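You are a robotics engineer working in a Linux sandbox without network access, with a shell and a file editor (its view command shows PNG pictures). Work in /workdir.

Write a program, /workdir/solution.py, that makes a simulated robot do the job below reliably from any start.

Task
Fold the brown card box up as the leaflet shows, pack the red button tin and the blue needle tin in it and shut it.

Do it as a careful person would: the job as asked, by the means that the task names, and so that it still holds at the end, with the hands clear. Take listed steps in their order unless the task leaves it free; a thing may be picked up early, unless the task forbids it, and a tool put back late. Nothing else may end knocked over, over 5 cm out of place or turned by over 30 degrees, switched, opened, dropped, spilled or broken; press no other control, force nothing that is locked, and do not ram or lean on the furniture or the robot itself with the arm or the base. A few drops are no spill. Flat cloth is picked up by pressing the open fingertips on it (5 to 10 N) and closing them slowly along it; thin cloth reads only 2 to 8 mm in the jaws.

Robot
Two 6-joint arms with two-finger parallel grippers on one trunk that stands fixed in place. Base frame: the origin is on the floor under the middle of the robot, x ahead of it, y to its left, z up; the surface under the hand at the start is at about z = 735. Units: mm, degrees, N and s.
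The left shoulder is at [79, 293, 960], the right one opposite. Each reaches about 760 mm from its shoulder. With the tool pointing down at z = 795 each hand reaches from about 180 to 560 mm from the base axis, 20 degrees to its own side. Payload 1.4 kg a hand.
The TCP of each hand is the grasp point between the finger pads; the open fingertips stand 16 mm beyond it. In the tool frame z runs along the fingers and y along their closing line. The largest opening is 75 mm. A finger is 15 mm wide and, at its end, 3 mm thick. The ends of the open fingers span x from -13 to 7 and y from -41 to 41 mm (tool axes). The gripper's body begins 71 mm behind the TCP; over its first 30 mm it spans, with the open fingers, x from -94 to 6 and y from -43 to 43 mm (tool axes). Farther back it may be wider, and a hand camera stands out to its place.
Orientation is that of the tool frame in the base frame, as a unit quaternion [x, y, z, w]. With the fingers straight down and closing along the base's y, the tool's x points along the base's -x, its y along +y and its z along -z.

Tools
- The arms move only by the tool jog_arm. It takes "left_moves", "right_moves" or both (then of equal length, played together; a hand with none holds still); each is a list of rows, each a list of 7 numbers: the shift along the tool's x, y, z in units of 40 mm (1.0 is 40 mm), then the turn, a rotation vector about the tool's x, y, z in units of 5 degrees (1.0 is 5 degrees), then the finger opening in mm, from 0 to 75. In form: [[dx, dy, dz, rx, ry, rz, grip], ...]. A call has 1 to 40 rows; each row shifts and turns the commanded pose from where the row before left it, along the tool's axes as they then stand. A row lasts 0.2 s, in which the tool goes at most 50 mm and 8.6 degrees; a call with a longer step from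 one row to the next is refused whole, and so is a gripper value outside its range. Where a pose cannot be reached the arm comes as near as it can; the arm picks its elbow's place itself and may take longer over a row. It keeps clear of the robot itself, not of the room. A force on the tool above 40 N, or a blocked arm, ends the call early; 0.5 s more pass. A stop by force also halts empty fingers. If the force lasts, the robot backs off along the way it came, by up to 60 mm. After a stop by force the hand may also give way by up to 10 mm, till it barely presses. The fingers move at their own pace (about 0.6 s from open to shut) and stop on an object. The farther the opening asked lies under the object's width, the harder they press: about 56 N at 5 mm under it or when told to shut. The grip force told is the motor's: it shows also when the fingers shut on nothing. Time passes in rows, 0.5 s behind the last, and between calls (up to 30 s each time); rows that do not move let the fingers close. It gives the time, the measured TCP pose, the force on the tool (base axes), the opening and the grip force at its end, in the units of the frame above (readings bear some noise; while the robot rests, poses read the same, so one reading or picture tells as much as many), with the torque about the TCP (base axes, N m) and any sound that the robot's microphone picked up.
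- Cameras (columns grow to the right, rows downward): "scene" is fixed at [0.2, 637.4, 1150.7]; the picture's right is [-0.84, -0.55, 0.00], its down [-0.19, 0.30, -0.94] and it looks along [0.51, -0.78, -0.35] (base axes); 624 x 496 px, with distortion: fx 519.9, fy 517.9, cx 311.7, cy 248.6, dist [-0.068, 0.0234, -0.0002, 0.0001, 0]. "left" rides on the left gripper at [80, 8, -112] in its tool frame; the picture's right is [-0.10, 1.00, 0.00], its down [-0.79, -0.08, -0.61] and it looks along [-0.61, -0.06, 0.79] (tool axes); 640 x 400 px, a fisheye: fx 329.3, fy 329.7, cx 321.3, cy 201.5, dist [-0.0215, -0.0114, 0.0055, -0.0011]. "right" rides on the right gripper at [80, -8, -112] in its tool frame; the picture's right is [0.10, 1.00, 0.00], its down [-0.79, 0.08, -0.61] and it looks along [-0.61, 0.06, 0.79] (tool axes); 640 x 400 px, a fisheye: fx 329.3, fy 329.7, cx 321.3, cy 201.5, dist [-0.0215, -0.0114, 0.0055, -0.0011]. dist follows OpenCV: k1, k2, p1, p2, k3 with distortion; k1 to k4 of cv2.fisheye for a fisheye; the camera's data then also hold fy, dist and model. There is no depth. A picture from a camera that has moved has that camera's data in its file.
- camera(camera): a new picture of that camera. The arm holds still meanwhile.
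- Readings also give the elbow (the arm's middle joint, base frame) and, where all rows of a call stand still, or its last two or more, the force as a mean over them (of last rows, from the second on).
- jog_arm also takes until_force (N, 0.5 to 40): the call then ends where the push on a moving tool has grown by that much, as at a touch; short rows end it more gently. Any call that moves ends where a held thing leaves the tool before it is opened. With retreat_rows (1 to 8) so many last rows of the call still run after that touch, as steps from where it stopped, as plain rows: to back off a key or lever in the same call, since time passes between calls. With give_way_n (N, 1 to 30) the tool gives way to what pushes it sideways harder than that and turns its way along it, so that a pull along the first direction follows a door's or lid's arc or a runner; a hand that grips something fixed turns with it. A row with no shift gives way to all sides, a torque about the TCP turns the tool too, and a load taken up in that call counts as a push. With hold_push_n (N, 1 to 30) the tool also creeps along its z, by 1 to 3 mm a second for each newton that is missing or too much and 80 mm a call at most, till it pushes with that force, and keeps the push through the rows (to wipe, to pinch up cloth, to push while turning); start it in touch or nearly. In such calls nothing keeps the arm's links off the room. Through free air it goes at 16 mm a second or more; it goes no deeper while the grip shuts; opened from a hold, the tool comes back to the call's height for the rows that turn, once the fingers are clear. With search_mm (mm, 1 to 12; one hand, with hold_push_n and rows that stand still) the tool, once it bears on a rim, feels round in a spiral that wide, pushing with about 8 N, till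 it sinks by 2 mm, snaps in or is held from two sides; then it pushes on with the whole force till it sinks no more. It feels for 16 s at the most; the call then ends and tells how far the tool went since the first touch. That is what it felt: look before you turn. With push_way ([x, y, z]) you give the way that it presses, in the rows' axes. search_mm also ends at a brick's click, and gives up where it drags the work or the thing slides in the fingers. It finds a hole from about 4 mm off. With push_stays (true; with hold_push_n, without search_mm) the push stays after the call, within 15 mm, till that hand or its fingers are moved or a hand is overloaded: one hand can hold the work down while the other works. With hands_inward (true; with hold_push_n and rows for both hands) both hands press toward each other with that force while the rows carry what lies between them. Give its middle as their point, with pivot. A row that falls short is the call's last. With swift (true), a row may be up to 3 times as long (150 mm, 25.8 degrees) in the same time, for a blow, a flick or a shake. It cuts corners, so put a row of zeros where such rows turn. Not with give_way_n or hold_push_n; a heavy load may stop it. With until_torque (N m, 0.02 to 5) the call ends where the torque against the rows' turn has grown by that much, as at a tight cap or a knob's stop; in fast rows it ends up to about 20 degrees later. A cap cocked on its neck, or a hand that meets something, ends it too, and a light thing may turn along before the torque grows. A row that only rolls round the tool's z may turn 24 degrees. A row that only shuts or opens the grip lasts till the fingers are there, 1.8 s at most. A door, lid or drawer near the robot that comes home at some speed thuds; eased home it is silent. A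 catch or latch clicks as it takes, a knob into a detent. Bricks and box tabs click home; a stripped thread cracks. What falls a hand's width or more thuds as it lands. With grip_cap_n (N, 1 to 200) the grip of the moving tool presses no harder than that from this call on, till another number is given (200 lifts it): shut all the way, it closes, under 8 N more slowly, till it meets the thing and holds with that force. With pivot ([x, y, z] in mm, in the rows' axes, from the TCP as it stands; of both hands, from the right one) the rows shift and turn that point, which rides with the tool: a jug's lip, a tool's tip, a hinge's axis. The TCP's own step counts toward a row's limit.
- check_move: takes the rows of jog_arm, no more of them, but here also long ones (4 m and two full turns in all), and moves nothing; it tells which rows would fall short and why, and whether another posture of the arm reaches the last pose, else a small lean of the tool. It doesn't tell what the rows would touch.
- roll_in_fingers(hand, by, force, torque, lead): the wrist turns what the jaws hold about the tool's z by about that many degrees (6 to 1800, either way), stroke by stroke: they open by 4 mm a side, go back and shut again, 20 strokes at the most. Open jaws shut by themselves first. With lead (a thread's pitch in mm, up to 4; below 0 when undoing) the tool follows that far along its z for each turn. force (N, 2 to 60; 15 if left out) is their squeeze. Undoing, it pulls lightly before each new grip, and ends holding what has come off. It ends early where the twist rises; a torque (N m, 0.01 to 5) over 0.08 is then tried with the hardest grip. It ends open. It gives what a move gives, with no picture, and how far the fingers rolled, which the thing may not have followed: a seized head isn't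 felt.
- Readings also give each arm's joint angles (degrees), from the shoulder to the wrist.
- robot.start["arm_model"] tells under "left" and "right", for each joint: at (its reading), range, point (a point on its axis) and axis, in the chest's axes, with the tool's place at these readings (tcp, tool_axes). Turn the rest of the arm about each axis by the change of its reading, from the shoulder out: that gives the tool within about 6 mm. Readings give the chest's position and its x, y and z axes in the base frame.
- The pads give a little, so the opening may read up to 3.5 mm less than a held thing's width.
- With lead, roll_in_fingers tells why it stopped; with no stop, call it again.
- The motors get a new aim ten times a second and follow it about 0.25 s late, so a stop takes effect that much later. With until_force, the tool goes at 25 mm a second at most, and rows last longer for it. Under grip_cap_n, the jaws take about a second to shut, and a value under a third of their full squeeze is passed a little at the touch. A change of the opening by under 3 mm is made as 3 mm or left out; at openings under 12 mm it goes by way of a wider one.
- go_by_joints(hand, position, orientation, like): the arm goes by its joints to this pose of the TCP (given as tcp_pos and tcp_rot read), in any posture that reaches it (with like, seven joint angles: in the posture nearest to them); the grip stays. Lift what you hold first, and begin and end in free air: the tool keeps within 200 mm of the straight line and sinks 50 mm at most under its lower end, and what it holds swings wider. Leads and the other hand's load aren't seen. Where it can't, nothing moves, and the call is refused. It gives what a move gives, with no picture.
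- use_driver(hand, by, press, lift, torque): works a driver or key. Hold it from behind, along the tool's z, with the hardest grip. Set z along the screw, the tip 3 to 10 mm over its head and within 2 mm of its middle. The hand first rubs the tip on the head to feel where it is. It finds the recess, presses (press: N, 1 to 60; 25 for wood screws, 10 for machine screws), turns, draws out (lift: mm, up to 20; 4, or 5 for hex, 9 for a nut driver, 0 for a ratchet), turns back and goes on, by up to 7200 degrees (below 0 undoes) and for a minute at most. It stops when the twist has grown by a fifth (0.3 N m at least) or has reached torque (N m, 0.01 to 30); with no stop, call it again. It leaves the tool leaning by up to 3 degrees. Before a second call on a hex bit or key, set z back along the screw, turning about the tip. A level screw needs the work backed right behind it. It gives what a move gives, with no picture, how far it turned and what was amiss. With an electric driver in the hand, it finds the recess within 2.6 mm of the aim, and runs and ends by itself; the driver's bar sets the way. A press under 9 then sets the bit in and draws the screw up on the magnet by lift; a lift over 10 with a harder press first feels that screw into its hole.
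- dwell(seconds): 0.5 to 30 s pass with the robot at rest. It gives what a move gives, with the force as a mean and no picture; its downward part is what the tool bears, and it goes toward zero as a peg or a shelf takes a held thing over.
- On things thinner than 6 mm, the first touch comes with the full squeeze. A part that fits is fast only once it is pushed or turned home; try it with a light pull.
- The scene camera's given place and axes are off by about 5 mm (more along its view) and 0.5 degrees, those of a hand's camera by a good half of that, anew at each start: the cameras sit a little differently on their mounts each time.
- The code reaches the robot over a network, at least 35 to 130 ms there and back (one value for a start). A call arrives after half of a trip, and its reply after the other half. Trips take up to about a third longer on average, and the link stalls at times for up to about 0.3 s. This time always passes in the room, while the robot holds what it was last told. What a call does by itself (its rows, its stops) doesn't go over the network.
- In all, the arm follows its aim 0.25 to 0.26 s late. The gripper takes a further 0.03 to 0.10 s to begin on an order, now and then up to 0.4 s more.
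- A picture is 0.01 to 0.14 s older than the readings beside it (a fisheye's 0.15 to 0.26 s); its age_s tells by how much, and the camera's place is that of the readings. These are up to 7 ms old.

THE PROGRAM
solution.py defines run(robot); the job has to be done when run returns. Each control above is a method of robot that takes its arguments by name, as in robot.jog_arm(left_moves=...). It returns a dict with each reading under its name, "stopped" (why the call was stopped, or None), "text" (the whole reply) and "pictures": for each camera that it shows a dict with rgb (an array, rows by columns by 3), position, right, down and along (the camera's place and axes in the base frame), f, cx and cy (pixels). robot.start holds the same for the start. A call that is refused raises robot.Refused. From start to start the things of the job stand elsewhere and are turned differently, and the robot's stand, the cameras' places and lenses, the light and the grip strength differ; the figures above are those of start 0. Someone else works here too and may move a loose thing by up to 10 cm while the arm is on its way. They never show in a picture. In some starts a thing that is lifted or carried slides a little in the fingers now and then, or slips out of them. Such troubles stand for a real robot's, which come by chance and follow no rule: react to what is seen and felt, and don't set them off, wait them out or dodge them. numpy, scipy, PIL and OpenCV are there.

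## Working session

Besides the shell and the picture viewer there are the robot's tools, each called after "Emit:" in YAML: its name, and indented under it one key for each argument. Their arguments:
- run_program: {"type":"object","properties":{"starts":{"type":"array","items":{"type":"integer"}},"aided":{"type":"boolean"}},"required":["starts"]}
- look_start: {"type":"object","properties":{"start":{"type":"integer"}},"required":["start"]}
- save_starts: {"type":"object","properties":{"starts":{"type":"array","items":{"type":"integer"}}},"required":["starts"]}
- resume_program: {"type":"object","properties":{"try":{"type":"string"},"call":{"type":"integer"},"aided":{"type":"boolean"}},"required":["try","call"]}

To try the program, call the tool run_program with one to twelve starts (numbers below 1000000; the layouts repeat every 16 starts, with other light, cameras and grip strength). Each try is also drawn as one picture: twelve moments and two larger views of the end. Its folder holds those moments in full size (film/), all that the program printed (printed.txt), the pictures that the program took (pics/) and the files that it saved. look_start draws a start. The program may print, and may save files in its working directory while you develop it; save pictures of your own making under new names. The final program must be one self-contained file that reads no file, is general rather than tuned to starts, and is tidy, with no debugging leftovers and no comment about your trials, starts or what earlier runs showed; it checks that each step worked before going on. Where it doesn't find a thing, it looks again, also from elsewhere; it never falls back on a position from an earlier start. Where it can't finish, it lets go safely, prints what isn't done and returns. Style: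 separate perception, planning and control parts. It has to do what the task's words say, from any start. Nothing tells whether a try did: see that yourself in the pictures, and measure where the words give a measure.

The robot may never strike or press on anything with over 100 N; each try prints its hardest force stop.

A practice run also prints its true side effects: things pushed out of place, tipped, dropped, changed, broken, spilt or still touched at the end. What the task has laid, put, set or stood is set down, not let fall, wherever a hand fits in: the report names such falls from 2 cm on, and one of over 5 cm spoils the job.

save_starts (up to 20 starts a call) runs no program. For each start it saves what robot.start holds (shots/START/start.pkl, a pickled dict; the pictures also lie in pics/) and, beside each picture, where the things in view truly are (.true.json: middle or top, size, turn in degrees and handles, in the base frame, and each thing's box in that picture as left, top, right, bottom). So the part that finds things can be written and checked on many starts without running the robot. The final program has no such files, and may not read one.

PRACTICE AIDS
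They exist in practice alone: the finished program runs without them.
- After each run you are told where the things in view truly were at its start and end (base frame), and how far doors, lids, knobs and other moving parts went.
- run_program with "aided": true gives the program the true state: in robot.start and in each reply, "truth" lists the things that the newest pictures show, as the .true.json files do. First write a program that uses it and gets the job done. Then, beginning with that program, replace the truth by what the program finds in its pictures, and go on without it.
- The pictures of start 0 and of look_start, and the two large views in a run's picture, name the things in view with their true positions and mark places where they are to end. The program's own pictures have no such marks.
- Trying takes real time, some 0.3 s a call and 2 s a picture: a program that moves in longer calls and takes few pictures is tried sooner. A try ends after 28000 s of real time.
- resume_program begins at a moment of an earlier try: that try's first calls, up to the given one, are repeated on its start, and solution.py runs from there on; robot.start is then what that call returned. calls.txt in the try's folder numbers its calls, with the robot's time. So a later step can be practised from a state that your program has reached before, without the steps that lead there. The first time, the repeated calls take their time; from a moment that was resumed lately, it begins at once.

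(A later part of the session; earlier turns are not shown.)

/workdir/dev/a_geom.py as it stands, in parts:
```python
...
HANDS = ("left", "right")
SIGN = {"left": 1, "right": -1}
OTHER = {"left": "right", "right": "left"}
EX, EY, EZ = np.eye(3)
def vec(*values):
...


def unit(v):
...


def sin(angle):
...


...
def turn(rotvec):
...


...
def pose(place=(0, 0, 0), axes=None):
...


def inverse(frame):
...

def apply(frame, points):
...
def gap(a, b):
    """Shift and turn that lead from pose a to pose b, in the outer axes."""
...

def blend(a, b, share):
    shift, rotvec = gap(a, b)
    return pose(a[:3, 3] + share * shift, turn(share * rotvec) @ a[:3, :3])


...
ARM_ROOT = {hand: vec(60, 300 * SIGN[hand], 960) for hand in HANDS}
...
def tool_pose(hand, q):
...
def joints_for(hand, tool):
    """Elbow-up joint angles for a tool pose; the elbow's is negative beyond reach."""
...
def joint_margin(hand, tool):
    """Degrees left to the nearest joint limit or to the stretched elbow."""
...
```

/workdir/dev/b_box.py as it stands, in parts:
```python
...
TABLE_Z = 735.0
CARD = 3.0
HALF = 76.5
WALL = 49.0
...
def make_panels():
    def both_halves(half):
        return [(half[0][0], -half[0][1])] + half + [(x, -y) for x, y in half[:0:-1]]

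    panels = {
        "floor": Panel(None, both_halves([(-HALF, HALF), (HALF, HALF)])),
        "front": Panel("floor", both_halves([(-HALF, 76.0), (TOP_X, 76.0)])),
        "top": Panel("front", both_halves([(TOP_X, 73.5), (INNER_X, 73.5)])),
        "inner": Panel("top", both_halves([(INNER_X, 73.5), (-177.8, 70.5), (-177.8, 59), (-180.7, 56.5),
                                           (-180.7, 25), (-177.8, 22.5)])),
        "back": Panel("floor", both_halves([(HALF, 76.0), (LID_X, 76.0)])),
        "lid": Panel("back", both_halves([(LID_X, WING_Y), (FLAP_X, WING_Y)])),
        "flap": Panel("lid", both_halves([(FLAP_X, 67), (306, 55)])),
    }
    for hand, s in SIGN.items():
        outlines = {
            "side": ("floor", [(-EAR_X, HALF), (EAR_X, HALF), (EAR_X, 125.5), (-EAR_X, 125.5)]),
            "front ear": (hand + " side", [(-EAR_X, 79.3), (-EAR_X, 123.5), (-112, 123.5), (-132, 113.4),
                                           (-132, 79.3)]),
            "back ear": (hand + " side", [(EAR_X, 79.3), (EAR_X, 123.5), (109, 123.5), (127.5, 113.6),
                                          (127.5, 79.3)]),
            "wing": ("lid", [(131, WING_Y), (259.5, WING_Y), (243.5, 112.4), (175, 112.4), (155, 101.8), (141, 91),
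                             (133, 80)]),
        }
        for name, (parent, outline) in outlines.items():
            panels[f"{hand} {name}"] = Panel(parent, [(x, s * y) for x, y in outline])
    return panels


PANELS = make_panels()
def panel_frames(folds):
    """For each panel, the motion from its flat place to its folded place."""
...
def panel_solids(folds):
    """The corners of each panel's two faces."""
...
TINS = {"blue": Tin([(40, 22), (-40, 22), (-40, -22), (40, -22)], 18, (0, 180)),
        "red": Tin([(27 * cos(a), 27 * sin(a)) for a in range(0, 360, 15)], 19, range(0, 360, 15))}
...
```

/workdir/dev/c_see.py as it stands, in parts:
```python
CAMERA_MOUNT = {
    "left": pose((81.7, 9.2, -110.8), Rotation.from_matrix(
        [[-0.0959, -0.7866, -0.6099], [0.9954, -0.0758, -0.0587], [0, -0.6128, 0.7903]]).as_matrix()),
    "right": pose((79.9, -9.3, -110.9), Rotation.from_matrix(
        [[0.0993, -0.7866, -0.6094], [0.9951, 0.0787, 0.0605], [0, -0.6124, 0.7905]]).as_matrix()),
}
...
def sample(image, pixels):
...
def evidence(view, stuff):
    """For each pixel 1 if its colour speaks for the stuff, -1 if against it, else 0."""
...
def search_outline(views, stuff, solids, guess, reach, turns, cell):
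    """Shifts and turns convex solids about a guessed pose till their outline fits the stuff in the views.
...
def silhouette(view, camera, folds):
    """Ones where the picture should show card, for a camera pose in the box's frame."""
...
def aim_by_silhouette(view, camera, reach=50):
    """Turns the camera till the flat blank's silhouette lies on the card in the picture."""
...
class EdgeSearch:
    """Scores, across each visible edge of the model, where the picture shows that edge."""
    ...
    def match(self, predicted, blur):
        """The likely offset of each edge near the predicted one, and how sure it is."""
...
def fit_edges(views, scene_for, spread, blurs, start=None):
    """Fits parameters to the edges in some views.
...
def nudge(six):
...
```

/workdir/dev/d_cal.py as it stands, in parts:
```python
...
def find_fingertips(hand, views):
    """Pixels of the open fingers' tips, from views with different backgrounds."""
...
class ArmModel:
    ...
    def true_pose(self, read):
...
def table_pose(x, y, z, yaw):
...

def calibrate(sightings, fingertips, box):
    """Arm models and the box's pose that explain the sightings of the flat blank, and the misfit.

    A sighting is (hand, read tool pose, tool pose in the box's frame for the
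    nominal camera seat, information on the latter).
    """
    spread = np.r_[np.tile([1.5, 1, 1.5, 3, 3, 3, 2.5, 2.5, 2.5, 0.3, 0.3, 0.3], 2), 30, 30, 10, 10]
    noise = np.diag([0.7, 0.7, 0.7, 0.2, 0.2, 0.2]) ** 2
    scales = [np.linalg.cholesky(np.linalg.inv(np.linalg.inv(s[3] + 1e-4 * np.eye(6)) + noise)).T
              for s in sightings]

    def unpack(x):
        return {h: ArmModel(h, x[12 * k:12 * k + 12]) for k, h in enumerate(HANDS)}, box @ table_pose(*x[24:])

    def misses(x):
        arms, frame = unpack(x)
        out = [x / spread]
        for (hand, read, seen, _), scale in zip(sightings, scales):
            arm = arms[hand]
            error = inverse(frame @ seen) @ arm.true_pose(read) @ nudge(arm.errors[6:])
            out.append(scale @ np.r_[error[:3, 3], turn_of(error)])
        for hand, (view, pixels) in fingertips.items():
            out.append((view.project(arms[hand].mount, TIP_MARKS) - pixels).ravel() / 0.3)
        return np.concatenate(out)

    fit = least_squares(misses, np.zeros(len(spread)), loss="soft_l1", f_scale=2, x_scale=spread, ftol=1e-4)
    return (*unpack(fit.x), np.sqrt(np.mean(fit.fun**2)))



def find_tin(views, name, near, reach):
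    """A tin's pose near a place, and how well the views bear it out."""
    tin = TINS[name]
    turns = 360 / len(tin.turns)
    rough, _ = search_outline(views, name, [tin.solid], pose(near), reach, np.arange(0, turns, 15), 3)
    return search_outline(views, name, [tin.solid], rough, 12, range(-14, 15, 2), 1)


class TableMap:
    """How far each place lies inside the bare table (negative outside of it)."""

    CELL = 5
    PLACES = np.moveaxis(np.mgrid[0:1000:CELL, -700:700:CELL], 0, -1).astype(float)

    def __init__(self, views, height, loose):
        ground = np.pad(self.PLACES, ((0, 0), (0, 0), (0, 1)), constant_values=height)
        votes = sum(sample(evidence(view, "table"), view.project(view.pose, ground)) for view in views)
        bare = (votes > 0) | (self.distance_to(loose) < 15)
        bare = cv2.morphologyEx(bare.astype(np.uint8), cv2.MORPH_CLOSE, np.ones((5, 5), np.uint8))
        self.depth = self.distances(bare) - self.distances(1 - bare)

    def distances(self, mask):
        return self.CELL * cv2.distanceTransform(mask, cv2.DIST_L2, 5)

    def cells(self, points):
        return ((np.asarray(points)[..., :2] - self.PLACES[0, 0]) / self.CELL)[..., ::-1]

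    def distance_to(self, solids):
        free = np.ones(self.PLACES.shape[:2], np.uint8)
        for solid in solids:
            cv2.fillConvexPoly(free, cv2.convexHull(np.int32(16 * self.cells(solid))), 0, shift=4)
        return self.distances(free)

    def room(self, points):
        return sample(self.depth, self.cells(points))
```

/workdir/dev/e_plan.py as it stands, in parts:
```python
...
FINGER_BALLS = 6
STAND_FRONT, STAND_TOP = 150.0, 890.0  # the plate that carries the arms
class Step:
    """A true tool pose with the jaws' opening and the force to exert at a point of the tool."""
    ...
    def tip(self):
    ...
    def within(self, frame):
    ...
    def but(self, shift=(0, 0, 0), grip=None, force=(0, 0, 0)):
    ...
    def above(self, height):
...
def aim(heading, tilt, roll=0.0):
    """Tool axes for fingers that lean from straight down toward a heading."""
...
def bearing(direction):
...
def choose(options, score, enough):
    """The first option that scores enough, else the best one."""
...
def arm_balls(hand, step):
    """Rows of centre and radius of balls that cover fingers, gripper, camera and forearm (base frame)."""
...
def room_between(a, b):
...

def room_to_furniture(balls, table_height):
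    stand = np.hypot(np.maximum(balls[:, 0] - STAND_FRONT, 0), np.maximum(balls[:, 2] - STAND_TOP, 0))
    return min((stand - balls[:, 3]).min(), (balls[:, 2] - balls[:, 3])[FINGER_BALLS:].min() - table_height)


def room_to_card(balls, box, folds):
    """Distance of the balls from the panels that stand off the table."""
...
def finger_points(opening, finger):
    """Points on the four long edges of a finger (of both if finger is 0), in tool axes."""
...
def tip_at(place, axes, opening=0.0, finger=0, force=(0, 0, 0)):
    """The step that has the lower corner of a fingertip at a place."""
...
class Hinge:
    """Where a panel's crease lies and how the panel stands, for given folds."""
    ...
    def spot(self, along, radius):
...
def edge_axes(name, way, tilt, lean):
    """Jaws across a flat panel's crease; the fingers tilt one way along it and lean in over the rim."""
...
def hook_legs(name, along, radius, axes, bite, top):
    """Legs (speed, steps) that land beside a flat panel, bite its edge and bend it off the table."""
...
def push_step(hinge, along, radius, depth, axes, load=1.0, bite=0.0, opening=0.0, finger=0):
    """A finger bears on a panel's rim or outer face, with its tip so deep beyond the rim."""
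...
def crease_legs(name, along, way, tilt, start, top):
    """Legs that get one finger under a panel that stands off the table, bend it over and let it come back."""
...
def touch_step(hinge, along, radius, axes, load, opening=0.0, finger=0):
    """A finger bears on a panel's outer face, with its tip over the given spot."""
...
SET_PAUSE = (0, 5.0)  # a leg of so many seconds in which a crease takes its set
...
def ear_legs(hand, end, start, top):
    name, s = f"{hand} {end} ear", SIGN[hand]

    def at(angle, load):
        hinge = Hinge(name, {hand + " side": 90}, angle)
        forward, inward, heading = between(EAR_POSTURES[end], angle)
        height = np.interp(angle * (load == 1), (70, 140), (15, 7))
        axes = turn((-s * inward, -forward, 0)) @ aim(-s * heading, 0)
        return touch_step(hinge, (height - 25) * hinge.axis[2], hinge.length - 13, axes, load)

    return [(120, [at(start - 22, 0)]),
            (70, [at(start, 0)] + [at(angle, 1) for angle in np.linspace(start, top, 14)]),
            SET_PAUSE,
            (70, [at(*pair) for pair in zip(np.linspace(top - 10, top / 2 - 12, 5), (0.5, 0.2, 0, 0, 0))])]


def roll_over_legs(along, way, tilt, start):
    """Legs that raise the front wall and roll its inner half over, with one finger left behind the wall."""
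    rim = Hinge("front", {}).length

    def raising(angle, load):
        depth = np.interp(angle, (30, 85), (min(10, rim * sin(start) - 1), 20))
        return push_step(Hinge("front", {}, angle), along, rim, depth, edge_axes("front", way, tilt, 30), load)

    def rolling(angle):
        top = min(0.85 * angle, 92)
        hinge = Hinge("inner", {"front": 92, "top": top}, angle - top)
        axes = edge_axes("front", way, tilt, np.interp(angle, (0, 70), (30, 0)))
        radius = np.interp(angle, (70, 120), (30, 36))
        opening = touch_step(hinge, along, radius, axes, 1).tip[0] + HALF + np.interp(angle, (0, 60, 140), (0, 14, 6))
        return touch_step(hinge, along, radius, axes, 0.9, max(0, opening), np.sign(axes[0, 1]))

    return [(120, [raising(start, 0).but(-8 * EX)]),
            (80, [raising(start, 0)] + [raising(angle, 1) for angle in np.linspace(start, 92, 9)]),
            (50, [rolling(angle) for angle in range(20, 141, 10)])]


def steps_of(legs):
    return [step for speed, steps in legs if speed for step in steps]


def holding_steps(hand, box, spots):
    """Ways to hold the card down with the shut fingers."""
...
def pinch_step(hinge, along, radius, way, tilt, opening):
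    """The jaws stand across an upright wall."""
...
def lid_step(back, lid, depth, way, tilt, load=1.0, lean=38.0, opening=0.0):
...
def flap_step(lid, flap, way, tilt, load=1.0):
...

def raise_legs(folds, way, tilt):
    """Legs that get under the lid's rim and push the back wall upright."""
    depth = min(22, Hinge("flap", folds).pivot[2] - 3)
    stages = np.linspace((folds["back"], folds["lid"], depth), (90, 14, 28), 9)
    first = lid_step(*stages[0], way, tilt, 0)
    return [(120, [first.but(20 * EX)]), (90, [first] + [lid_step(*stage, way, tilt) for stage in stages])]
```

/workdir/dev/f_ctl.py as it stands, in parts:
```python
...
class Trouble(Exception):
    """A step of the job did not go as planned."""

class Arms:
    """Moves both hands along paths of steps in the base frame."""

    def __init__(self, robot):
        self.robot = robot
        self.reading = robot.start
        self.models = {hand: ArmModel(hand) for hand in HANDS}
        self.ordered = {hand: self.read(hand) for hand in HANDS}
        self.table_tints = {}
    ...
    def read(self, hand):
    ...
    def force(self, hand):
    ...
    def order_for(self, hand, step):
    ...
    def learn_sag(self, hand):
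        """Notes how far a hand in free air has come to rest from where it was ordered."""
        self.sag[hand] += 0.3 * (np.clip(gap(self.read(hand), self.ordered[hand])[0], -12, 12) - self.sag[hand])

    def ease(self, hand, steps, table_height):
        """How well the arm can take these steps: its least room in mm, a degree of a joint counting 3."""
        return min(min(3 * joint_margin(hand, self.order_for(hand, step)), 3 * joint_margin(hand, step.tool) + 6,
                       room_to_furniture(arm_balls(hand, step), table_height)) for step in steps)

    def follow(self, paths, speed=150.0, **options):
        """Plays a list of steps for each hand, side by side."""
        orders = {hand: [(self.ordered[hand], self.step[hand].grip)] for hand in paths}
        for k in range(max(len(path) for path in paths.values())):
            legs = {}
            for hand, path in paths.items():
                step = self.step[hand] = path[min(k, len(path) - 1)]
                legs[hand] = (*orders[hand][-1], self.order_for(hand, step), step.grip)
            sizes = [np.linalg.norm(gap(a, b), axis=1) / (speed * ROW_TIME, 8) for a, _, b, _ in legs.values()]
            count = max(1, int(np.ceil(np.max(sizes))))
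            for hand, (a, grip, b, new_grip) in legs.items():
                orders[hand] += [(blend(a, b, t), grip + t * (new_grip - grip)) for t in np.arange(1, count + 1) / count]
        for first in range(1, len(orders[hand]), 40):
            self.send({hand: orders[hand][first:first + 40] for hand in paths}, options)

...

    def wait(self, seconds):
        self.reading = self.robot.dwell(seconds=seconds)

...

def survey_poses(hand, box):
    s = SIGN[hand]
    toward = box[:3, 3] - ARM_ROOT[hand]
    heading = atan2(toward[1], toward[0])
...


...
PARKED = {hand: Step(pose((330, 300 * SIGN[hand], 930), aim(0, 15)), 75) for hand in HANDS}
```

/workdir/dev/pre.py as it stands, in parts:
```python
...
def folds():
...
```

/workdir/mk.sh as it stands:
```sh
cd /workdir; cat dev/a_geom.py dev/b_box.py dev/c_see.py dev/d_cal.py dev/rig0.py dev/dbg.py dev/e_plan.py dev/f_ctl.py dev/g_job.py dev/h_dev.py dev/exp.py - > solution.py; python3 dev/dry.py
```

```bash
cd /workdir && python3 - <<'E'
p='dev/d_cal.py';s=open(p).read()
s=s.replace('''def find_tin(''','''def fit_box(views, box, folds, blurs):
    """Refines the box's pose and its folds. Also gives the cameras' poses in its frame and the share of edges found."""
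    bent = [name for name in folds if folds[name]]
    first = 3 + 6 * len(views)

    def unpack(p):
        return box @ table_pose(p[0], p[1], 0, p[2]), {**folds, **{n: folds[n] + d for n, d in zip(bent, p[first:])}}

    def scene_for(p):
        frame, angles = unpack(p)
        return [inverse(frame) @ view.pose @ nudge(p[3 + 6 * k:]) for k, view in enumerate(views)], angles

    spread = [15, 15, 5] + [3, 3, 3, 0.5, 0.5, 0.5] * len(views) + [4] * len(bent)
    p, _, searches = fit_edges(views, scene_for, spread, blurs)
    return (*unpack(p), scene_for(p)[0], (np.concatenate([search.sure for search in searches]) > 0.4).mean())


def scan_folds(views, cameras, folds, guesses):
    """The folds that fit the views best: from the best guess on, each of its panels is tried at all angles."""
    cards = [evidence(view, "card") for view in views]

    def agreement(trial):
        total = 0.0
        for view, camera, card in zip(views, cameras, cards):
            search = EdgeSearch(view, camera, trial, 5)
            total += (search.match(np.zeros(len(search.score)), 1.5)[1] - 0.3).sum()
            total += (silhouette(view, camera, trial) * card).sum() / 50
        return total

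    best = max(({**folds, **guess} for guess in guesses), key=agreement)
    for name in guesses[0]:
        angles = range(-90 if "ear" in name else 0, 130, 3)
        best = max(({**best, name: angle} for angle in (best[name], *angles)),
                   key=lambda trial: agreement(trial) - min(2, abs(trial[name] - best[name]) / 10))
    return best


def read_box(views, box, folds, guesses):
    """The box's pose, its folds and the share of its edges that was found, given guesses at what has changed."""
    def read_from(frame):
        frame, _, cameras, _ = fit_box(views, frame, {**folds, **guesses[0]}, [8, 4, 2])
        frame, angles, _, share = fit_box(views, frame, scan_folds(views, cameras, folds, guesses), [4, 2, 1])
        return frame, angles, share

    readings = [read_from(box)]
    for guess in guesses[:2]:
        solids = panel_solids({**folds, **guess})
        rough, _ = search_outline(views, "card", solids, box, 160, range(-40, 41, 5), 4)
        if all(far_apart(rough, reading[0], 15, 6) for reading in readings):
            readings.append(read_from(search_outline(views, "card", solids, rough, 40, range(-6, 7, 2), 4)[0]))
    return max(readings, key=lambda reading: reading[2])


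def find_tin(''')
open(p,'w').write(s)

p='dev/a_geom.py';s=open(p).read()
s=s.replace('''def blend(''','''def far_apart(a, b, distance, angle):
    return (np.linalg.norm(gap(a, b), axis=1) > (distance, angle)).any()


def blend(''')
open(p,'w').write(s)

p='dev/e_plan.py';s=open(p).read()
s=s.replace('''def room_to_furniture(balls, table_height):
    stand = np.hypot(np.maximum(balls[:, 0] - STAND_FRONT, 0), np.maximum(balls[:, 2] - STAND_TOP, 0))
    return min((stand - balls[:, 3]).min(), (balls[:, 2] - balls[:, 3])[FINGER_BALLS:].min() - table_height)
''','''def room_to_furniture(balls, table):
    """Distance of the balls from the robot's stand, the table top and whatever stands far out on it."""
    x, _, z, radius = balls.T
    stand = np.hypot(np.maximum(x - STAND_FRONT, 0), np.maximum(z - STAND_TOP, 0))
    things = np.where(x > 450, np.maximum(table.room(balls), z - table.height - 200), np.inf)
    return min((np.minimum(stand, things) - radius).min(), (z - radius)[FINGER_BALLS:].min() - table.height)
''')
a=s.index('def roll_over_legs');b=s.index('def steps_of')
s=s[:a]+'''def roll_over_legs(along, folds, way, tilt):
    """Legs that raise the front wall and roll its inner half over, with one finger left behind the wall."""
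    rim = Hinge("front", {}).length
    curl = folds["top"] + folds["inner"]

    def raising(angle, load):
        depth = np.interp(angle, (30, 85), (min(10, rim * sin(front_slope(folds)) - 1), 20))
        return push_step(Hinge("front", {}, angle), along, rim, depth, edge_axes("front", way, tilt, 30), load)

    def righting(angle):
        axes = edge_axes("front", way, tilt, 35)
        return tip_at(Hinge("front", {}, angle).spot(along, 40) - 3 * EX, axes, 75, -np.sign(axes[0, 1]))

    def rolling(angle, level):
        top = min(0.85 * angle, 92)
        hinge = Hinge("inner", {"front": 92, "top": top}, angle - top)
        axes = edge_axes("front", way, tilt, np.interp(angle, (level - 70, level), (30, 0)))
        radius = np.interp(angle, (70, 120), (30, 36))
        opening = touch_step(hinge, along, radius, axes, 1).tip[0] + HALF + np.interp(angle, (0, 60, 140), (0, 14, 6))
        return touch_step(hinge, along, radius, axes, 0.9, max(0, opening), np.sign(axes[0, 1]))

    if curl > 55 and folds["front"] > 30:
        return [(120, [righting(folds["front"] - 15)]),
                (60, [righting(angle) for angle in np.linspace(folds["front"], 92, 4)]),
                (40, [rolling(angle, 130) for angle in range(80, 141, 10)])]
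    start = front_slope(folds)
    return [(120, [raising(start, 0).but(-8 * EX)]),
            (80, [raising(start, 0)] + [raising(angle, 1) for angle in np.linspace(start, 92, 9)]),
            (50, [rolling(angle, 70) for angle in range(20, 141, 10)])]


def front_slope(folds):
    """The angle at which the rim of the front wall's strip stands off the table."""
    return folds["front"] + 0.53 * folds["top"] + 0.46 * folds["inner"]


def lock_step(along, way, tilt, x, lean=0.0, opening=0.0, height=10.0):
    """The jaws stand across both halves of the front wall."""
    return tip_at(vec(x, along, height), edge_axes("front", way, tilt, lean), opening)


'''+s[b:]
s=s.replace('''opening)



def lift_legs''','''opening)


def lift_legs''')
s=s[:s.index('def raise_legs')]+'''def raise_legs(folds, way, tilt):
    """Legs that get under the lid's rim, push the back wall upright and let it come back."""
    depth = min(22, Hinge("flap", folds).pivot[2] - 3)
    stages = np.linspace((folds["back"], folds["lid"], depth), (90, 14, 28), 9)
    first = lid_step(*stages[0], way, tilt, 0)
    easing = [lid_step(back, 3, 25, way, tilt, 0) for back in (80, 65, 50, 35)]
    return [(120, [first.but(32 * EX)]), (90, [first] + [lid_step(*stage, way, tilt) for stage in stages]),
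            SET_PAUSE, (90, easing + [easing[-1].but(35 * EX)])]


def lower_legs(folds, way, tilt):
    """Legs that swing the lid over till its flap hangs just above the front wall.

    On the way one finger slides down the lid while the jaws open, so that the other backs the back wall.
    """
    def at(back, lid, depth, opening=0.0, load=1.0):
        return lid_step(back, max(lid, min(folds["lid"], 54)), depth, way, tilt, load, 35, opening)

    start = (folds["back"], folds["lid"], 25)
    first = at(*start, load=0)
    return [(120, [first.but(-25 * Hinge("lid", folds).inward + 10 * EX)]),
            (90, [first] + [at(*stage) for stage in np.linspace(start, (91, 18, 35), 5)]),
            (70, [at(91, 24, 58, 30), at(91, 30, 80, 60), at(91, 38, 80, 75), at(91, 46, 80, 75), at(90, 54, 80, 75)]),
            (40, [at(90, 62, 80, 75), at(90, 70, 80, 75)])]


def closing_step(lid, way, tilt, push=0.0):
    """The lid's hand goes on from the end of the lowering; it also pushes toward the front."""
    step = lid_step(90, lid, 80, way, tilt, lean=np.interp(lid, (70, 90), (35, 28)), opening=75)
    return step.but(force=step.force - push * EX)


def tuck_legs(way, tilt):
    """Legs that hold the front wall down, leave it, bend the lid's flap in, follow it down and leave it."""
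    axes = edge_axes("front", way, tilt, 40)
    press = tip_at(vec(-75, 0, WALL + CARD / 2), axes, 8, -np.sign(axes[0, 1]), (4, 0, -14))
    bending = [flap_step(70, flap, way, tilt, np.interp(flap, (60, 100), (0, 1))) for flap in np.linspace(40, 112, 8)]
    sinking = [flap_step(lid, flap, way, tilt) for lid, flap in ((73, 109), (77, 107), (80, 104))]
    return [(40, [press.but(), press]),
            (80, [press.but(), press.but(5 * EZ - 5 * EX), press.but(10 * EZ - 40 * EX)]),
            (80, [press.but(40 * EZ - 40 * EX), flap_step(70, 25, way, tilt, 0).but(-10 * EX)]),
            (50, bending), (40, sinking),
            (60, [sinking[-1].but(6 * EZ - 10 * EX), sinking[-1].but(25 * EZ - 40 * EX)])]


def grasp_step(place, heading, tilt, opening):
    """The jaws stand across a tin that lies at a pose."""
    axes, pad = aim(heading, tilt), vec(0, 0, 10)
    return Step(place @ pose(12 * EZ - axes @ pad, axes), opening)


def room_to_tin(points, name, place):
    """How far the nearest of some points is from a tin, seen from above."""
    hull = cv2.convexHull(apply(place, TINS[name].solid)[:, :2].astype(np.float32))
    return min(-cv2.pointPolygonTest(hull, (float(x), float(y)), True) for x, y, _ in points)


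# Where the arms can best work on each part of the box: x, y and the turn toward the hand that takes the lid.
STATIONS = {"ears": (390, 0, 0), "front": (430, 0, 55), "wings": (350, 0, 0), "lid": (400, -60, 68)}


def settle(table, wanted, folds, turns=(0,)):
    """The pose next to a wanted one at which the box lies on the bare table, and its drawback in mm."""
    rim = np.vstack([apply(frame, PANELS[name].rim) for name, frame in panel_frames(folds).items()])
    shifts = np.mgrid[-80:81:10, -100:101:10, :1].reshape(3, -1).T
    options = []
    for angle in turns:
        frame = wanted @ table_pose(0, 0, 0, angle)
        crowding = np.maximum(25 - table.room(apply(frame, rim) + shifts[:, None]), 0).max(1)
        drawback = 8 * crowding + np.linalg.norm(shifts, axis=1) + 4 * abs(angle)
        options.append((pose(shifts[drawback.argmin()]) @ frame, drawback.min()))
    return min(options, key=lambda option: option[1])


def plan_stations(table):
    """The hand that takes the lid, and the box's pose at each station."""
    plans = []
    for hand, reluctance in (("right", 0), ("left", 60)):
        found = {name: settle(table, table_pose(x, SIGN[hand] * y, table.height + CARD / 2, SIGN[hand] * yaw),
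                              {"left side": 90, "right side": 90, "front": 90 * (name != "front")}, range(-20, 21, 5))
                 for name, (x, y, yaw) in STATIONS.items()}
        plans.append((reluctance + sum(drawback for _, drawback in found.values()), hand,
                      {name: frame for name, (frame, _) in found.items()}))
    return min(plans, key=lambda plan: plan[0])[1:]


def way_between(table, start, goal):
    """Poses through which the box can be drawn without meeting anything."""
    return [start, *(settle(table, blend(start, goal, k / 6), {"front": 90})[0] for k in range(1, 6)), goal]


def plan_depot(table, swept, name, place):
    """The nearest place for a tin that is within easy reach and out of the box's way."""
    places, radius = TableMap.PLACES, TINS[name].radius
    reach = np.min([np.linalg.norm(places - ARM_ROOT[hand][:2], axis=2) for hand in HANDS], 0)
    lack = np.max([radius + 55 - swept, radius + 35 - table.depth, reach - 470, 260 - places[..., 0], 0 * reach], 0)
    cost = 20 * lack + np.linalg.norm(places - place[:2, 3], axis=2)
    return pose((*places.reshape(-1, 2)[cost.argmin()], table.height), place[:3, :3])


'''
open(p,'w').write(s)

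p='dev/f_ctl.py';s=open(p).read()
a=s.index('    def ease(');b=s.index('    def follow(')
s=s[:a]+'''    def leeway(self, hand, step):
        """Degrees that a step leaves to the joints' limits."""
        return min(joint_margin(hand, self.order_for(hand, step)), joint_margin(hand, step.tool) + 2)

'''+s[b:]
s=s.replace('''    def wait(self, seconds):''','''    def back_off(self, height):
        """Opens both hands a little, draws them back and up to a height, and makes sure of their orders."""
        for hand in HANDS:
            step = self.step[hand].but(grip=min(75, self.opening(hand) + 14))
            back = step.but(-40 * step.tool[:3, 2] * (step.tip[2] < height))
            for path in ([step] * 3 + [back], [back.above(height)]):
                with suppress(Trouble):
                    self.follow({hand: path}, 70)
        for hand in HANDS:
            tool = self.read(hand)
            with suppress(self.robot.Refused):
                self.reading = self.robot.go_by_joints(hand=hand, position=tool[:3, 3].tolist(),
                                                       orientation=Rotation.from_matrix(tool[:3, :3]).as_quat().tolist())
                self.ordered[hand] = tool

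    def heard(self, sound):
        return any(line.startswith("heard") and sound in line for line in self.reading["text"].splitlines())

    def wait(self, seconds):''')
s=s.replace('''class Arms:''','''class Unfinished(Exception):
    """A step of the job cannot be done."""


class Arms:''')
s=s[:s.index('def survey_poses')]+'''PARKED = {hand: Step(pose((290, 300 * SIGN[hand], 930), aim(0, 3)), 75) for hand in HANDS}


def by_joints(hand, first, last, aside=0.0):
    """Steps from one step to another along the arm's joints, swinging so many degrees to its own side meanwhile."""
    a, b = joints_for(hand, first.tool), joints_for(hand, last.tool)
    shares = np.linspace(0, 1, 9)[1:]
    swings = aside * np.minimum(1, 4 * np.minimum(shares, 1 - shares))
    if aside:
        shares = np.clip(1.34 * shares - 0.17, 0, 1)
    return [Step(tool_pose(hand, a + share * (b - a) - swing * np.eye(6)[0]), last.grip)
            for share, swing in zip(shares, swings)]


def survey_steps(hand, box):
    """Postures of many kinds from which a hand's camera sees the blank."""
    steps = []
    for swing, tilt, roll, distance, x in ((0, 25, 0, 330, 30), (50, 35, 0, 270, 30), (0, 40, -70, 250, 0),
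                                           (-45, 40, -30, 250, -30), (0, 25, 60, 260, 0)):
        axes = aim(bearing(box[:3, 3] - ARM_ROOT[hand]) + SIGN[hand] * swing, tilt, SIGN[hand] * roll)
        eye = apply(box, (x, 0, 0)) - distance * axes @ unit((-0.4, 0, 0.9))
        eye[0] += max(0, 400 - box[0, 3])
        steps.append(Step(pose(eye - axes @ CAMERA_MOUNT[hand][:3, 3], axes), 75))
    return [step for step in steps if joint_margin(hand, step.tool) > 4 and step.tip[2] > box[2, 3] + 45]


def survey(arms):
    """Finds the flat blank and calibrates both arms on it. Returns its pose and the views."""
    def go(targets):
        arms.follow({hand: by_joints(hand, arms.step[hand], step) + [step] * 2 for hand, step in targets.items()}, 220)

    go(PARKED)
    views = [arms.view(camera) for camera in ("scene", *HANDS)]
    middle = table_pose(420, 0, TABLE_Z + CARD / 2, 0)
    box, _ = search_outline(views, "card", panel_solids({}), middle, 300, range(0, 360, 5), 6)
    sightings, tips = [], {}
    for hand in HANDS:
        for step in survey_steps(hand, box):
            go({**PARKED, hand: step})
            views.append(arms.view(hand))
            sightings += sight_blank(views[-1], box)
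        own = [view for view in views if view.name == hand]
        tips[hand] = own[0], find_fingertips(hand, own)
        if sum(sighting[0] == hand for sighting in sightings) < max(2, len(own) - 2):
            raise Trouble("the blank is not where it seemed to be")
    models, box, misfit = calibrate(sightings, tips, box)
    if misfit > 1.8:
        raise Trouble("the views of the blank disagree")
    arms.models = models
    for view in views[1:]:
        view.pose = models[view.name].true_pose(view.read_tool) @ models[view.name].mount
    return box, views


'''
open(p,'w').write(s)

p='dev/d_cal.py';s=open(p).read()
s=s.replace('''def calibrate(''','''def sight_blank(view, box):
    """A list with the sighting of the flat blank in a hand's view, if it is there."""
    mount = CAMERA_MOUNT[view.name]
    tool = aim_by_silhouette(view, inverse(box) @ view.pose) @ inverse(mount)
    x, information, (search,) = fit_edges([view], lambda p: ([tool @ nudge(p) @ mount], {}),
                                          [15, 15, 15, 4, 4, 4], [14, 8, 4, 2, 1])
    if (search.sure > 0.4).sum() < 0.75 * max(len(search.sure), 60):
        return []
    return [(view.name, view.read_tool, tool @ nudge(x), information)]


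def calibrate(''')
open(p,'w').write(s)
p='dev/a_geom.py';s=open(p).read()
open(p,'w').write('from contextlib import suppress\nfrom functools import partial\n'+s)
E
cat > dev/g_job.py <<'E'
ROOM = 22.0  # mm that a plan should leave round the arms
EDGE_POSTURES = [(way, tilt) for tilt in (15, 25, 35, 45) for way in (1, -1)]


class Bench:
    """Both hands at work on the box. Each hand has its own idea of the box's pose, from its own camera."""

    def __init__(self, arms, box, tins, table):
        self.arms, self.box, self.tins, self.table = arms, box, tins, table
        self.frames = dict.fromkeys(HANDS, box)
        self.folds = dict.fromkeys(PANELS, 0.0)
        self.hold = {}

    def balls(self, hand, steps):
        return np.vstack([arm_balls(hand, step.within(self.box)) for step in steps])

    def ease(self, hand, steps):
        """The least room (mm) that steps leave to the furniture, the box's walls and the joints (3 for a degree)."""
        placed = [step.within(self.box) for step in steps]
        balls = [arm_balls(hand, step) for step in placed]
        return min(*(3 * self.arms.leeway(hand, step) for step in placed),
                   *(room_to_furniture(some, self.table) for some in balls),
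                   room_to_card(np.vstack([some[FINGER_BALLS:] for some in balls]), self.box, self.folds) + 12)

    def posture(self, hand, legs_for, options=EDGE_POSTURES):
        """Arguments for legs_for that give legs which the arm can take."""
        def room(option):
            return self.ease(hand, steps_of(legs_for(*option)))

        best = choose(options, room, ROOM)
        if room(best) < -5:
            raise Trouble(f"the {hand} arm has no room")
        return best

    def plan_hold(self, hand, spots, busy, bends):
        """Where a hand can hold the card down, clear of the other hand's steps and of the panels they bend."""
        others = self.balls(OTHER[hand], busy[::2])

        def room(step):
            balls = self.balls(hand, [step, step.but(15 * EZ)])
            return min(self.ease(hand, [step, step.above(85)]),
                       room_between(balls, others) - 12,
                       *(room_to_card(balls, self.box, {**self.folds, **change}) + 18 for change in ({}, bends)))

        return choose(holding_steps(hand, self.box, spots), room, ROOM)

    def travel(self, targets, lowest=85.0, margin=0.0):
        """Takes hands up, across with room round them, and down to their targets in the base frame."""
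        starts = {hand: self.arms.step[hand].but() for hand in HANDS}

        def crossing(height, aside):
            paths = {hand: [starts[hand]] * 9 for hand in HANDS}
            for hand, target in targets.items():
                first = starts[hand].above(height)
                paths[hand] = [first] + [step.above(height - 5) for step in by_joints(hand, first, target.above(height), aside)]
            return paths

        def room(paths):
            balls = {hand: [arm_balls(hand, step) for step in paths[hand][1:-1]] for hand in HANDS}
            return min(*map(room_between, balls["left"], balls["right"]),
                       *(room_to_card(np.vstack(balls[hand]), self.box, self.folds) - margin for hand in targets),
                       *(room_to_furniture(some, self.table) + 10 for hand in targets for some in balls[hand]),
                       *(12 * self.arms.leeway(hand, step) for hand in targets for step in paths[hand]))

        options = product(self.box[2, 3] + lowest + vec(0, 45, 95, 145), (0, 10, 20, 30))
        paths = choose((crossing(*option) for option in options), room, ROOM)
        for hand in targets:
            self.hold.pop(hand, None)
        self.arms.follow({hand: [starts[hand], paths[hand][0]] for hand in targets}, 130)
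        self.arms.follow({hand: paths[hand][1:] for hand in targets}, 220)
        self.arms.follow({hand: [target] * 3 for hand, target in targets.items()}, 130)
        for hand in targets:
            self.arms.learn_sag(hand)

    def move(self, paths, speed, **options):
        self.arms.follow({hand: [step.within(self.frames[hand]) for step in path] for hand, path in paths.items()},
                         speed, **options)

    def play(self, hand, legs, **options):
        """Runs through some legs; a hand that holds the card braces it against them."""
        for speed, steps in legs:
            if speed:
                holds = {other: [hold.but(force=hold.force - (0.8, 0.8, 0) * step.force) for step in steps]
                         for other, hold in self.hold.items()}
                self.move({hand: steps, **holds}, speed, **options)
            else:
                self.arms.wait(steps)

    def approach(self, steps):
        """Brings hands to steps at the box, where they take their bearings; a hand without one is parked."""
        self.travel({**PARKED, **{hand: step.within(self.box) for hand, step in steps.items()}})
        for hand in steps:
            self.locate(self.arms.view(hand))

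    def work(self, hand, legs, spots, bends):
        """One hand runs through some legs while the other holds the card down on one of the spots."""
        other = OTHER[hand]
        hold = self.plan_hold(other, spots, steps_of(legs), bends)
        self.approach({hand: legs[0][1][0], other: hold.but(15 * EZ)})
        self.move({other: [hold.but(), hold]}, 40)
        self.hold[other] = hold
        self.play(hand, legs[1:])

    def locate(self, view):
        """Corrects a hand's idea of the box's pose by a close view from its camera."""
        tool = self.arms.tool(view.name)

        def scene_for(p):
            frame = self.box @ table_pose(*p[:4])
            return [inverse(frame) @ tool @ pose(axes=turn(p[4:])) @ inverse(tool) @ view.pose], self.folds

        p, _, (search,) = fit_edges([view], scene_for, [5, 5, 3, 2, 0.4, 0.4, 0.4], [12, 8, 4, 2, 1])
        self.frames[view.name] = self.box @ table_pose(*p[:4])
        return p, search

    def overview(self, focus):
        """Views from both hands of a place in the box's frame."""
        def lookout(hand):
            options = (Step(pose(apply(self.box, focus * (1, 1, 0)) + (x, SIGN[hand] * y, z), aim(0, tilt)), 0)
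                       for z, y, (x, tilt) in product((180, 240), (140, 200), ((-70, 0), (-90, 15), (-30, 0))))
            return choose(options, lambda step: min(self.ease(hand, [step.within(inverse(self.box))]),
                                                    room_to_card(arm_balls(hand, step), self.box, self.folds)), ROOM)

        self.travel({hand: lookout(hand) for hand in HANDS})
        return [self.arms.view(hand) for hand in HANDS]

    def look(self, guesses=({},)):
        """Reads the box's pose and folds anew. The guesses tell how panels may have come to stand."""
        focus = np.mean([np.zeros(3)] + [Hinge(name, self.folds).pivot for name in list(guesses[0])[-1:]], 0)
        views = self.overview(focus)
        self.box, self.folds, share = read_box(views, self.box, self.folds, guesses)
        self.share = share
        return views

    def look_for_tins(self):
        views = self.look()
        self.travel(PARKED)
        self.tins = find_tins(views + [self.arms.view(camera) for camera in ("scene", *HANDS)], self.table.height)

    def slide(self, goal):
        """Draws the box over the table to a new pose, by one of its side walls."""
        motions = [inverse(self.box) @ frame for frame in way_between(self.table, self.box, goal)]

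        def legs_for(hand, way, tilt):
            pinch = pinch_step(Hinge(hand + " side", self.folds), 0, 26, way, tilt, 36)
            drawn = [pinch.but(2 * EZ, grip=0).within(motion) for motion in motions]
            return [(120, [pinch.above(70)]), (80, [pinch] + [pinch.but(grip=0)] * 6), (70, drawn),
                    (60, [pinch.but(grip=0).within(motions[-1])] + [pinch.within(motions[-1])] * 3)]

        options = [(hand, *posture) for posture in EDGE_POSTURES for hand in HANDS]
        hand, *posture = choose(options, lambda option: self.ease(option[0], steps_of(legs_for(*option))), ROOM)
        legs = legs_for(hand, *posture)
        self.approach({hand: legs[0][1][0]})
        self.play(hand, legs[1:], grip_cap_n=15)
        self.box = goal

    def plan_grasp(self, name, hand, tilt, place, play):
        """The room for the best grasp on a tin at a pose in the box's frame, and that grasp."""
        def room(step):
            fingers = apply(self.box @ step.tool, finger_points(step.grip, 0)[::4])
            low = fingers[fingers[:, 2] < self.table.height + 30]
            gaps = [room_to_tin(low, other, self.tins[other]) for other in self.tins if other != name]
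            gaps.append(room_to_card(np.pad(fingers, ((0, 0), (0, 1))), self.box, self.folds))
            return min(self.ease(hand, [step, step.above(70)]), ROOM - 2 + 2 * min(gaps))

        steps = [grasp_step(place, heading, tilt, TINS[name].width + play) for heading in TINS[name].turns]
        return max(((room(step), step) for step in steps), key=lambda option: option[0])

    def carry_tin(self, name, goal, gate=None):
        """Takes a tin and sets it down at a pose in the box's frame; into the box it goes by way of a gate."""
        tin, to_box = TINS[name], inverse(self.box)

        def grasps(hand, tilt):
            return self.plan_grasp(name, hand, tilt, to_box @ self.tins[name], 21), self.plan_grasp(name, hand, tilt, goal, 6)

        hands = HANDS if self.tins[name][1, 3] > 0 else HANDS[::-1]
        hand, tilt = choose(product(hands, (5, 15, 25, 35, 45)), lambda o: min(room for room, _ in grasps(*o)), ROOM)
        (room, take), (_, put) = grasps(hand, tilt)
        if room < 0:
            raise Trouble(f"the {name} tin is out of reach")
        self.travel({**PARKED, hand: take.within(self.box).above(self.table.height + 65)})
        seen, fit = find_tin([self.arms.view(hand)], name, self.tins[name][:3, 3], 45)
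        if fit < 0.5:
            raise Trouble(f"the {name} tin is not where it was")
        take = self.plan_grasp(name, hand, tilt, to_box @ seen, 21)[1].within(self.box)
        self.travel({hand: take}, 60)
        self.arms.follow({hand: [take.but(grip=0)] * 6}, grip_cap_n=25)
        if abs(self.arms.opening(hand) - tin.width + 2) > 5:
            raise Trouble(f"the {name} tin is not in the jaws")
        held = put.but(grip=0)
        self.frames[hand] = self.box
        if gate is None:
            self.travel({hand: held.above(35).within(self.box)}, 35, tin.radius - 20)
        else:
            self.travel({hand: held.but(gate - goal[:3, 3]).above(35).within(self.box)}, 35, tin.radius - 20)
            self.move({hand: [held.but(gate - goal[:3, 3]).above(72)] + [held.above(72)] * 3}, 130)
            self.locate(self.arms.view(hand))
        if self.arms.opening(hand) < tin.width - 10:
            raise Trouble(f"the {name} tin has slipped out")
        self.play(hand, [(60, [held.above(35 if gate is None else 70), held.but(8 * EZ)]),
                         (25, [held.but(force=-5 * EZ)] * 2 + [put] * 4)])


TRIES = 5


def insist(what, done, act, recover, look):
    """Acts and looks till a step is done; done is told the number of the tries so far."""
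    for tries in range(TRIES + 1):
        if done(tries):
            return
        if tries < TRIES:
            try:
                act()
            except Trouble as trouble:
                print(f"{what}: {trouble}")
                recover()
            look()
    raise Unfinished(what)


class Job(Bench):
    """The steps of the leaflet."""

    def __init__(self, *state):
        super().__init__(*state)
        self.lid_hand, self.stations = plan_stations(self.table)
        self.front_hand = OTHER[self.lid_hand]
        self.route = list(self.stations)
        self.bent = {}

    def stages(self):
        stages = [partial(self.side, hand) for hand in HANDS]
        stages += [partial(self.ear, hand, end, "ears", 68) for hand in HANDS for end in ("front", "back")]
        stages += [self.front]
        stages += [partial(self.ear, hand, "back", "wings", 87) for hand in HANDS]
        stages += [partial(self.wing, hand) for hand in HANDS]
        return stages + [self.flap, self.back, partial(self.pack, "blue"), partial(self.pack, "red"), self.shut]

    def recover(self):
        self.hold.clear()
        self.arms.back_off(self.table.height + 90)

    def fold(self, what, station, done, act, expected, *others):
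        """Folds at a station till it is done; the expected folds and other likely ones guide the look after it."""
        before = {}

        def attempt():
            before.update({name: self.folds[name] for name in expected})
            self.go_to(station)
            act()
            self.folds.update(expected)

        insist(what, done, attempt, self.recover, lambda: self.look([expected, before, *others]))

    def go_to(self, station):
        """Brings the box to a station, after putting aside the tins that are in its way."""
        if station:
            self.route = self.route[self.route.index(station):]
        stops = [self.box] + [self.stations[name] for name in self.route]
        frames = [frame for start, goal in zip(stops, stops[1:]) for frame in way_between(self.table, start, goal)]
        swept = self.table.distance_to([apply(frame, solid) for frame in frames for solid in panel_solids(self.folds)])
        for name, tin in TINS.items():
            insist(f"putting the {name} tin aside",
                   lambda tries: self.packed(name) or self.table.at(swept, apply(self.tins[name], tin.solid)).min() > 32 - 6 * tries,
                   lambda: self.carry_tin(name, inverse(self.box) @ plan_depot(self.table, swept, name, self.tins[name])),
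                   self.recover, self.look_for_tins)
        if station:
            goal = self.stations[station]
            insist("moving the box", lambda tries: not far_apart(self.box, goal, 30 + 10 * tries, 10 + 2 * tries),
                   lambda: self.slide(goal), self.recover, self.look)

    def overbend(self, name, rest, usual):
        """How far to bend a panel for it to stay at rest: farther if it has sprung back from the usual angle."""
        last = self.bent.get(name, 0)
        further = (rest - self.folds[name]) / 0.6 if last >= usual and self.folds[name] > rest / 2 else 0
        self.bent[name] = min(max(last, usual) + min(further, 20), 176)
        return self.bent[name]

    def crease(self, hand, name, along, rest, usual, spots):
        start, top = self.folds[name], self.overbend(name, rest, usual)

        def legs_for(way, tilt):
            bite = hook_legs(name, along, Hinge(name, {}).length, edge_axes(name, way, tilt, 10), 12, 45)
            return (bite if start < 12 else []) + crease_legs(name, along, way, tilt, max(start - 4, 8), top)

        self.work(hand, legs_for(*self.posture(hand, legs_for)), spots, {name: top})

    def side(self, hand):
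        name = hand + " side"
        self.fold(f"folding up the {name}", None, lambda tries: self.folds[name] > 88 - 2 * tries,
                  lambda: self.crease(hand, name, 0, 90, 166, [(0, -25 * SIGN[hand])]),
                  {name: 90, hand + " front ear": -35, hand + " back ear": -35})

    def ear(self, hand, end, station, least):
        name, s = f"{hand} {end} ear", SIGN[hand]
        rest = least + 8

        def act():
            top = self.overbend(name, rest, 10 + 1.58 * rest)
            spots = [(45, -30 * s), (100, -30 * s)] if end == "front" else [(-35, -30 * s)]
            self.work(hand, ear_legs(hand, end, self.folds[name] - 8, top), spots, {})

        self.fold(f"folding in the {name}", station, lambda tries: self.folds[name] > least + 2 - 2 * tries, act, {name: rest})

    def front(self):
        hand = self.front_hand
        along = 40 * SIGN[hand]
        spots = [(40, 0.6 * along), (50, 0)]

        def hook_for(way, tilt):
            return hook_legs("front", along, Hinge("front", {}).length, edge_axes("front", way, tilt, 10), 6, 50)

        def roll_and_lock():
            self.fold("lifting the front wall", "front", lambda tries: front_slope(self.folds) > 8 - 0.7 * tries,
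                      lambda: self.work(hand, hook_for(*self.posture(hand, hook_for)), spots, {"front": 50}),
                      {"front": 15, "top": 6})
            roll_for = partial(roll_over_legs, along, self.folds)
            posture = self.posture(hand, roll_for)
            self.work(hand, roll_for(*posture), spots, {"front": 90})
            self.lock(hand, along, posture)

        self.fold("locking the front wall", "front",
                  lambda tries: self.folds["front"] > 80 and self.folds["top"] + self.folds["inner"] > 160, roll_and_lock,
                  {"front": 90, "top": 85, "inner": 95}, {"front": 50, "top": 53, "inner": 32})

    def lock(self, hand, along, posture):
        """Squeezes the front wall's halves together, rocks them till the tabs click and presses the wall home."""
        at = partial(lock_step, along, *posture)
        with suppress(Trouble):  # jaws that close on yielding card may report a loss of their hold
            self.play(hand, [(30, [at(-68, opening=26)] + [at(-70)] * 8)], grip_cap_n=25)
        clicked = False
        for lean in (0, 8, -6, 12, -10, 16, -14):
            self.play(hand, [(30, [at(-72, lean / 2)] + [at(-72, lean)] * 6)], grip_cap_n=200)
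            clicked = self.arms.heard("click")
            if clicked:
                break
        self.play(hand, [(30, [at(-72)] * 3 + [at(-73, opening=30)] * 4), (80, [at(-73, opening=30, height=70)])])
        if clicked:
            top = lock_step(0, *posture, -72, height=WALL + 1)
            self.play(hand, [(60, [top.but(15 * EZ)] * 3), (30, [top, top.but(force=-22 * EZ)]), SET_PAUSE])

    def wing(self, hand):
        name = hand + " wing"
        along = (190 - PANELS[name].pivot[0]) * PANELS[name].axis[0]
        self.fold(f"folding up the lid's {name}", "wings", lambda tries: self.folds[name] > 90 - 2 * tries,
                  lambda: self.crease(hand, name, along, 94, 165, [(190, -y * SIGN[hand]) for y in (25, 40)]), {name: 94})

    def flap(self):
        """The flap is left springy: its friction on the front wall is what keeps the box shut."""
        self.fold("folding up the lid's flap", "lid", lambda tries: self.folds["flap"] > 54 - 3 * tries,
                  lambda: self.crease(self.lid_hand, "flap", 0, 62, 108, [(160, 0), (140, 0), (185, 0)]), {"flap": 65})

    def back(self):
        hand = self.lid_hand

        def lift():
            options = [(side + " wing", self.folds, way, -tilt * way * SIGN[side])
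                       for tilt in (25, 15, 35, 5) for side in (hand, OTHER[hand]) for way in (1, -1)]
            self.work(hand, lift_legs(*self.posture(hand, lift_legs, options)), [(0, 0), (-20, 0), (20, 0)], {"back": 40})

        def push_up():
            self.fold("lifting the lid", "lid", lambda tries: Hinge("flap", self.folds).pivot[2] > 15 - tries, lift,
                      {"back": 6, "lid": 4})
            raise_for = partial(raise_legs, self.folds)
            spots = [(-20, 0), (-35, 0), (-35, 40 * SIGN[hand]), (-35, -40 * SIGN[hand])]
            self.work(hand, raise_for(*self.posture(hand, raise_for)), spots, {"back": 90, "lid": 14})

        self.fold("folding up the back wall", "lid", lambda tries: self.folds["back"] > 25, push_up, {"back": 41, "lid": 8})

    def packed(self, name):
        corners = apply(inverse(self.box) @ self.tins[name], TINS[name].solid)
        return np.abs(corners[:, :2]).max() < HALF + 5

    def pack(self, name):
        s = SIGN[self.lid_hand]
        spots = {"blue": [(0, 29 * s, 0), (0, -29 * s, 0), (22, 0, 90), (-20, 0, 90)],
                 "red": [(x, -s * y, 0) for y in (34, -34, 0) for x in (0, 34, -30)]}[name]

        def room(place):
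            rim = apply(self.box @ place, np.linspace(TINS[name].solid, np.roll(TINS[name].solid, 1, 0), 5).reshape(-1, 3))
            return min(room_to_tin(rim, other, self.tins[other]) for other in TINS if other != name)

        def act():
            source = apply(inverse(self.box), self.tins[name][:3, 3])
            gate = min((vec(-15, 160 * s, 0), vec(-160, 0, 0)), key=lambda place: np.linalg.norm(place - source))
            self.carry_tin(name, choose((table_pose(x, y, CARD / 2, yaw) for x, y, yaw in spots), room, 8), gate)

        insist(f"packing the {name} tin", lambda tries: self.packed(name), act, self.recover, self.look_for_tins)

    def shut(self):
        self.fold("shutting the box", "lid", lambda tries: self.folds["back"] > 80 and self.folds["back"] + self.folds["lid"] > 175,
                  self.close_lid, {"back": 89, "lid": 92, "flap": 87}, {"back": 54, "lid": 50, "flap": 65})

    def close_lid(self):
        rear, fore = self.lid_hand, self.front_hand
        lower_for = partial(lower_legs, self.folds)
        posture = self.posture(rear, lower_for)
        lowering = lower_for(*posture)
        press, leave, ready, (_, bending), (_, sinking), (_, parting) = tuck_legs(*self.posture(fore, tuck_legs))
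        self.approach({rear: lowering[0][1][0], fore: press[1][0].but(15 * EZ)})
        self.play(fore, [press])
        self.play(rear, lowering[1:3])
        self.play(fore, [leave])
        self.play(rear, lowering[3:])
        self.play(fore, [ready])
        self.move({fore: bending, rear: [closing_step(70, *posture, 0.8 * step.force[0]) for step in bending]}, 50)
        self.move({fore: sinking, rear: [closing_step(lid, *posture, 3) for lid in (72, 75, 78)]}, 20)
        self.move({fore: parting, rear: [closing_step(81, *posture)]}, 60)
        home = closing_step(91, *posture)
        self.play(rear, [(30, [closing_step(86, *posture), home]), SET_PAUSE,
                         (30, [home.but(10 * EZ + 5 * EX)]), (80, [home.but(70 * EZ + 25 * EX)])])


E
python3 - <<'E'
p='/workdir/dev/d_cal.py';s=open(p).read()
s=s.replace('''class TableMap:''','''def find_tins(views, height):
    return {name: find_tin(views, name, (420, 0, height), 480)[0] for name in TINS}


class TableMap:''').replace('''        ground = np.pad(self.PLACES''','''        self.height = height
        ground = np.pad(self.PLACES''').replace('''    def room(self, points):
        return sample(self.depth, self.cells(points))
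''','''    def at(self, chart, points):
        return sample(chart, self.cells(points))

    def room(self, points):
        return self.at(self.depth, points)
''')
open(p,'w').write(s)
p='/workdir/dev/f_ctl.py';s=open(p).read()
s=s.replace('''Returns its pose and the views."""''','''Returns its pose, those of the tins and a map of the table."""').replace('''    return box, views
''','''    height = box[2, 3] - CARD / 2
    tins = find_tins(views, height)
    loose = [apply(box, solid) for solid in panel_solids({})] + [apply(tins[n], 1.3 * TINS[n].solid) for n in TINS]
    return box, tins, TableMap(views, height, loose)
''').replace("self.sag[hand] += 0.3 *","self.sag[hand] += 0.5 *")
open(p,'w').write(s)
E
```

```text
  File "<stdin>", line 22
    ''').replace("self.sag[hand] += 0.3 *","self.sag[hand] += 0.5 *")
    ^
SyntaxError: unterminated triple-quoted string literal (detected at line 23)
```

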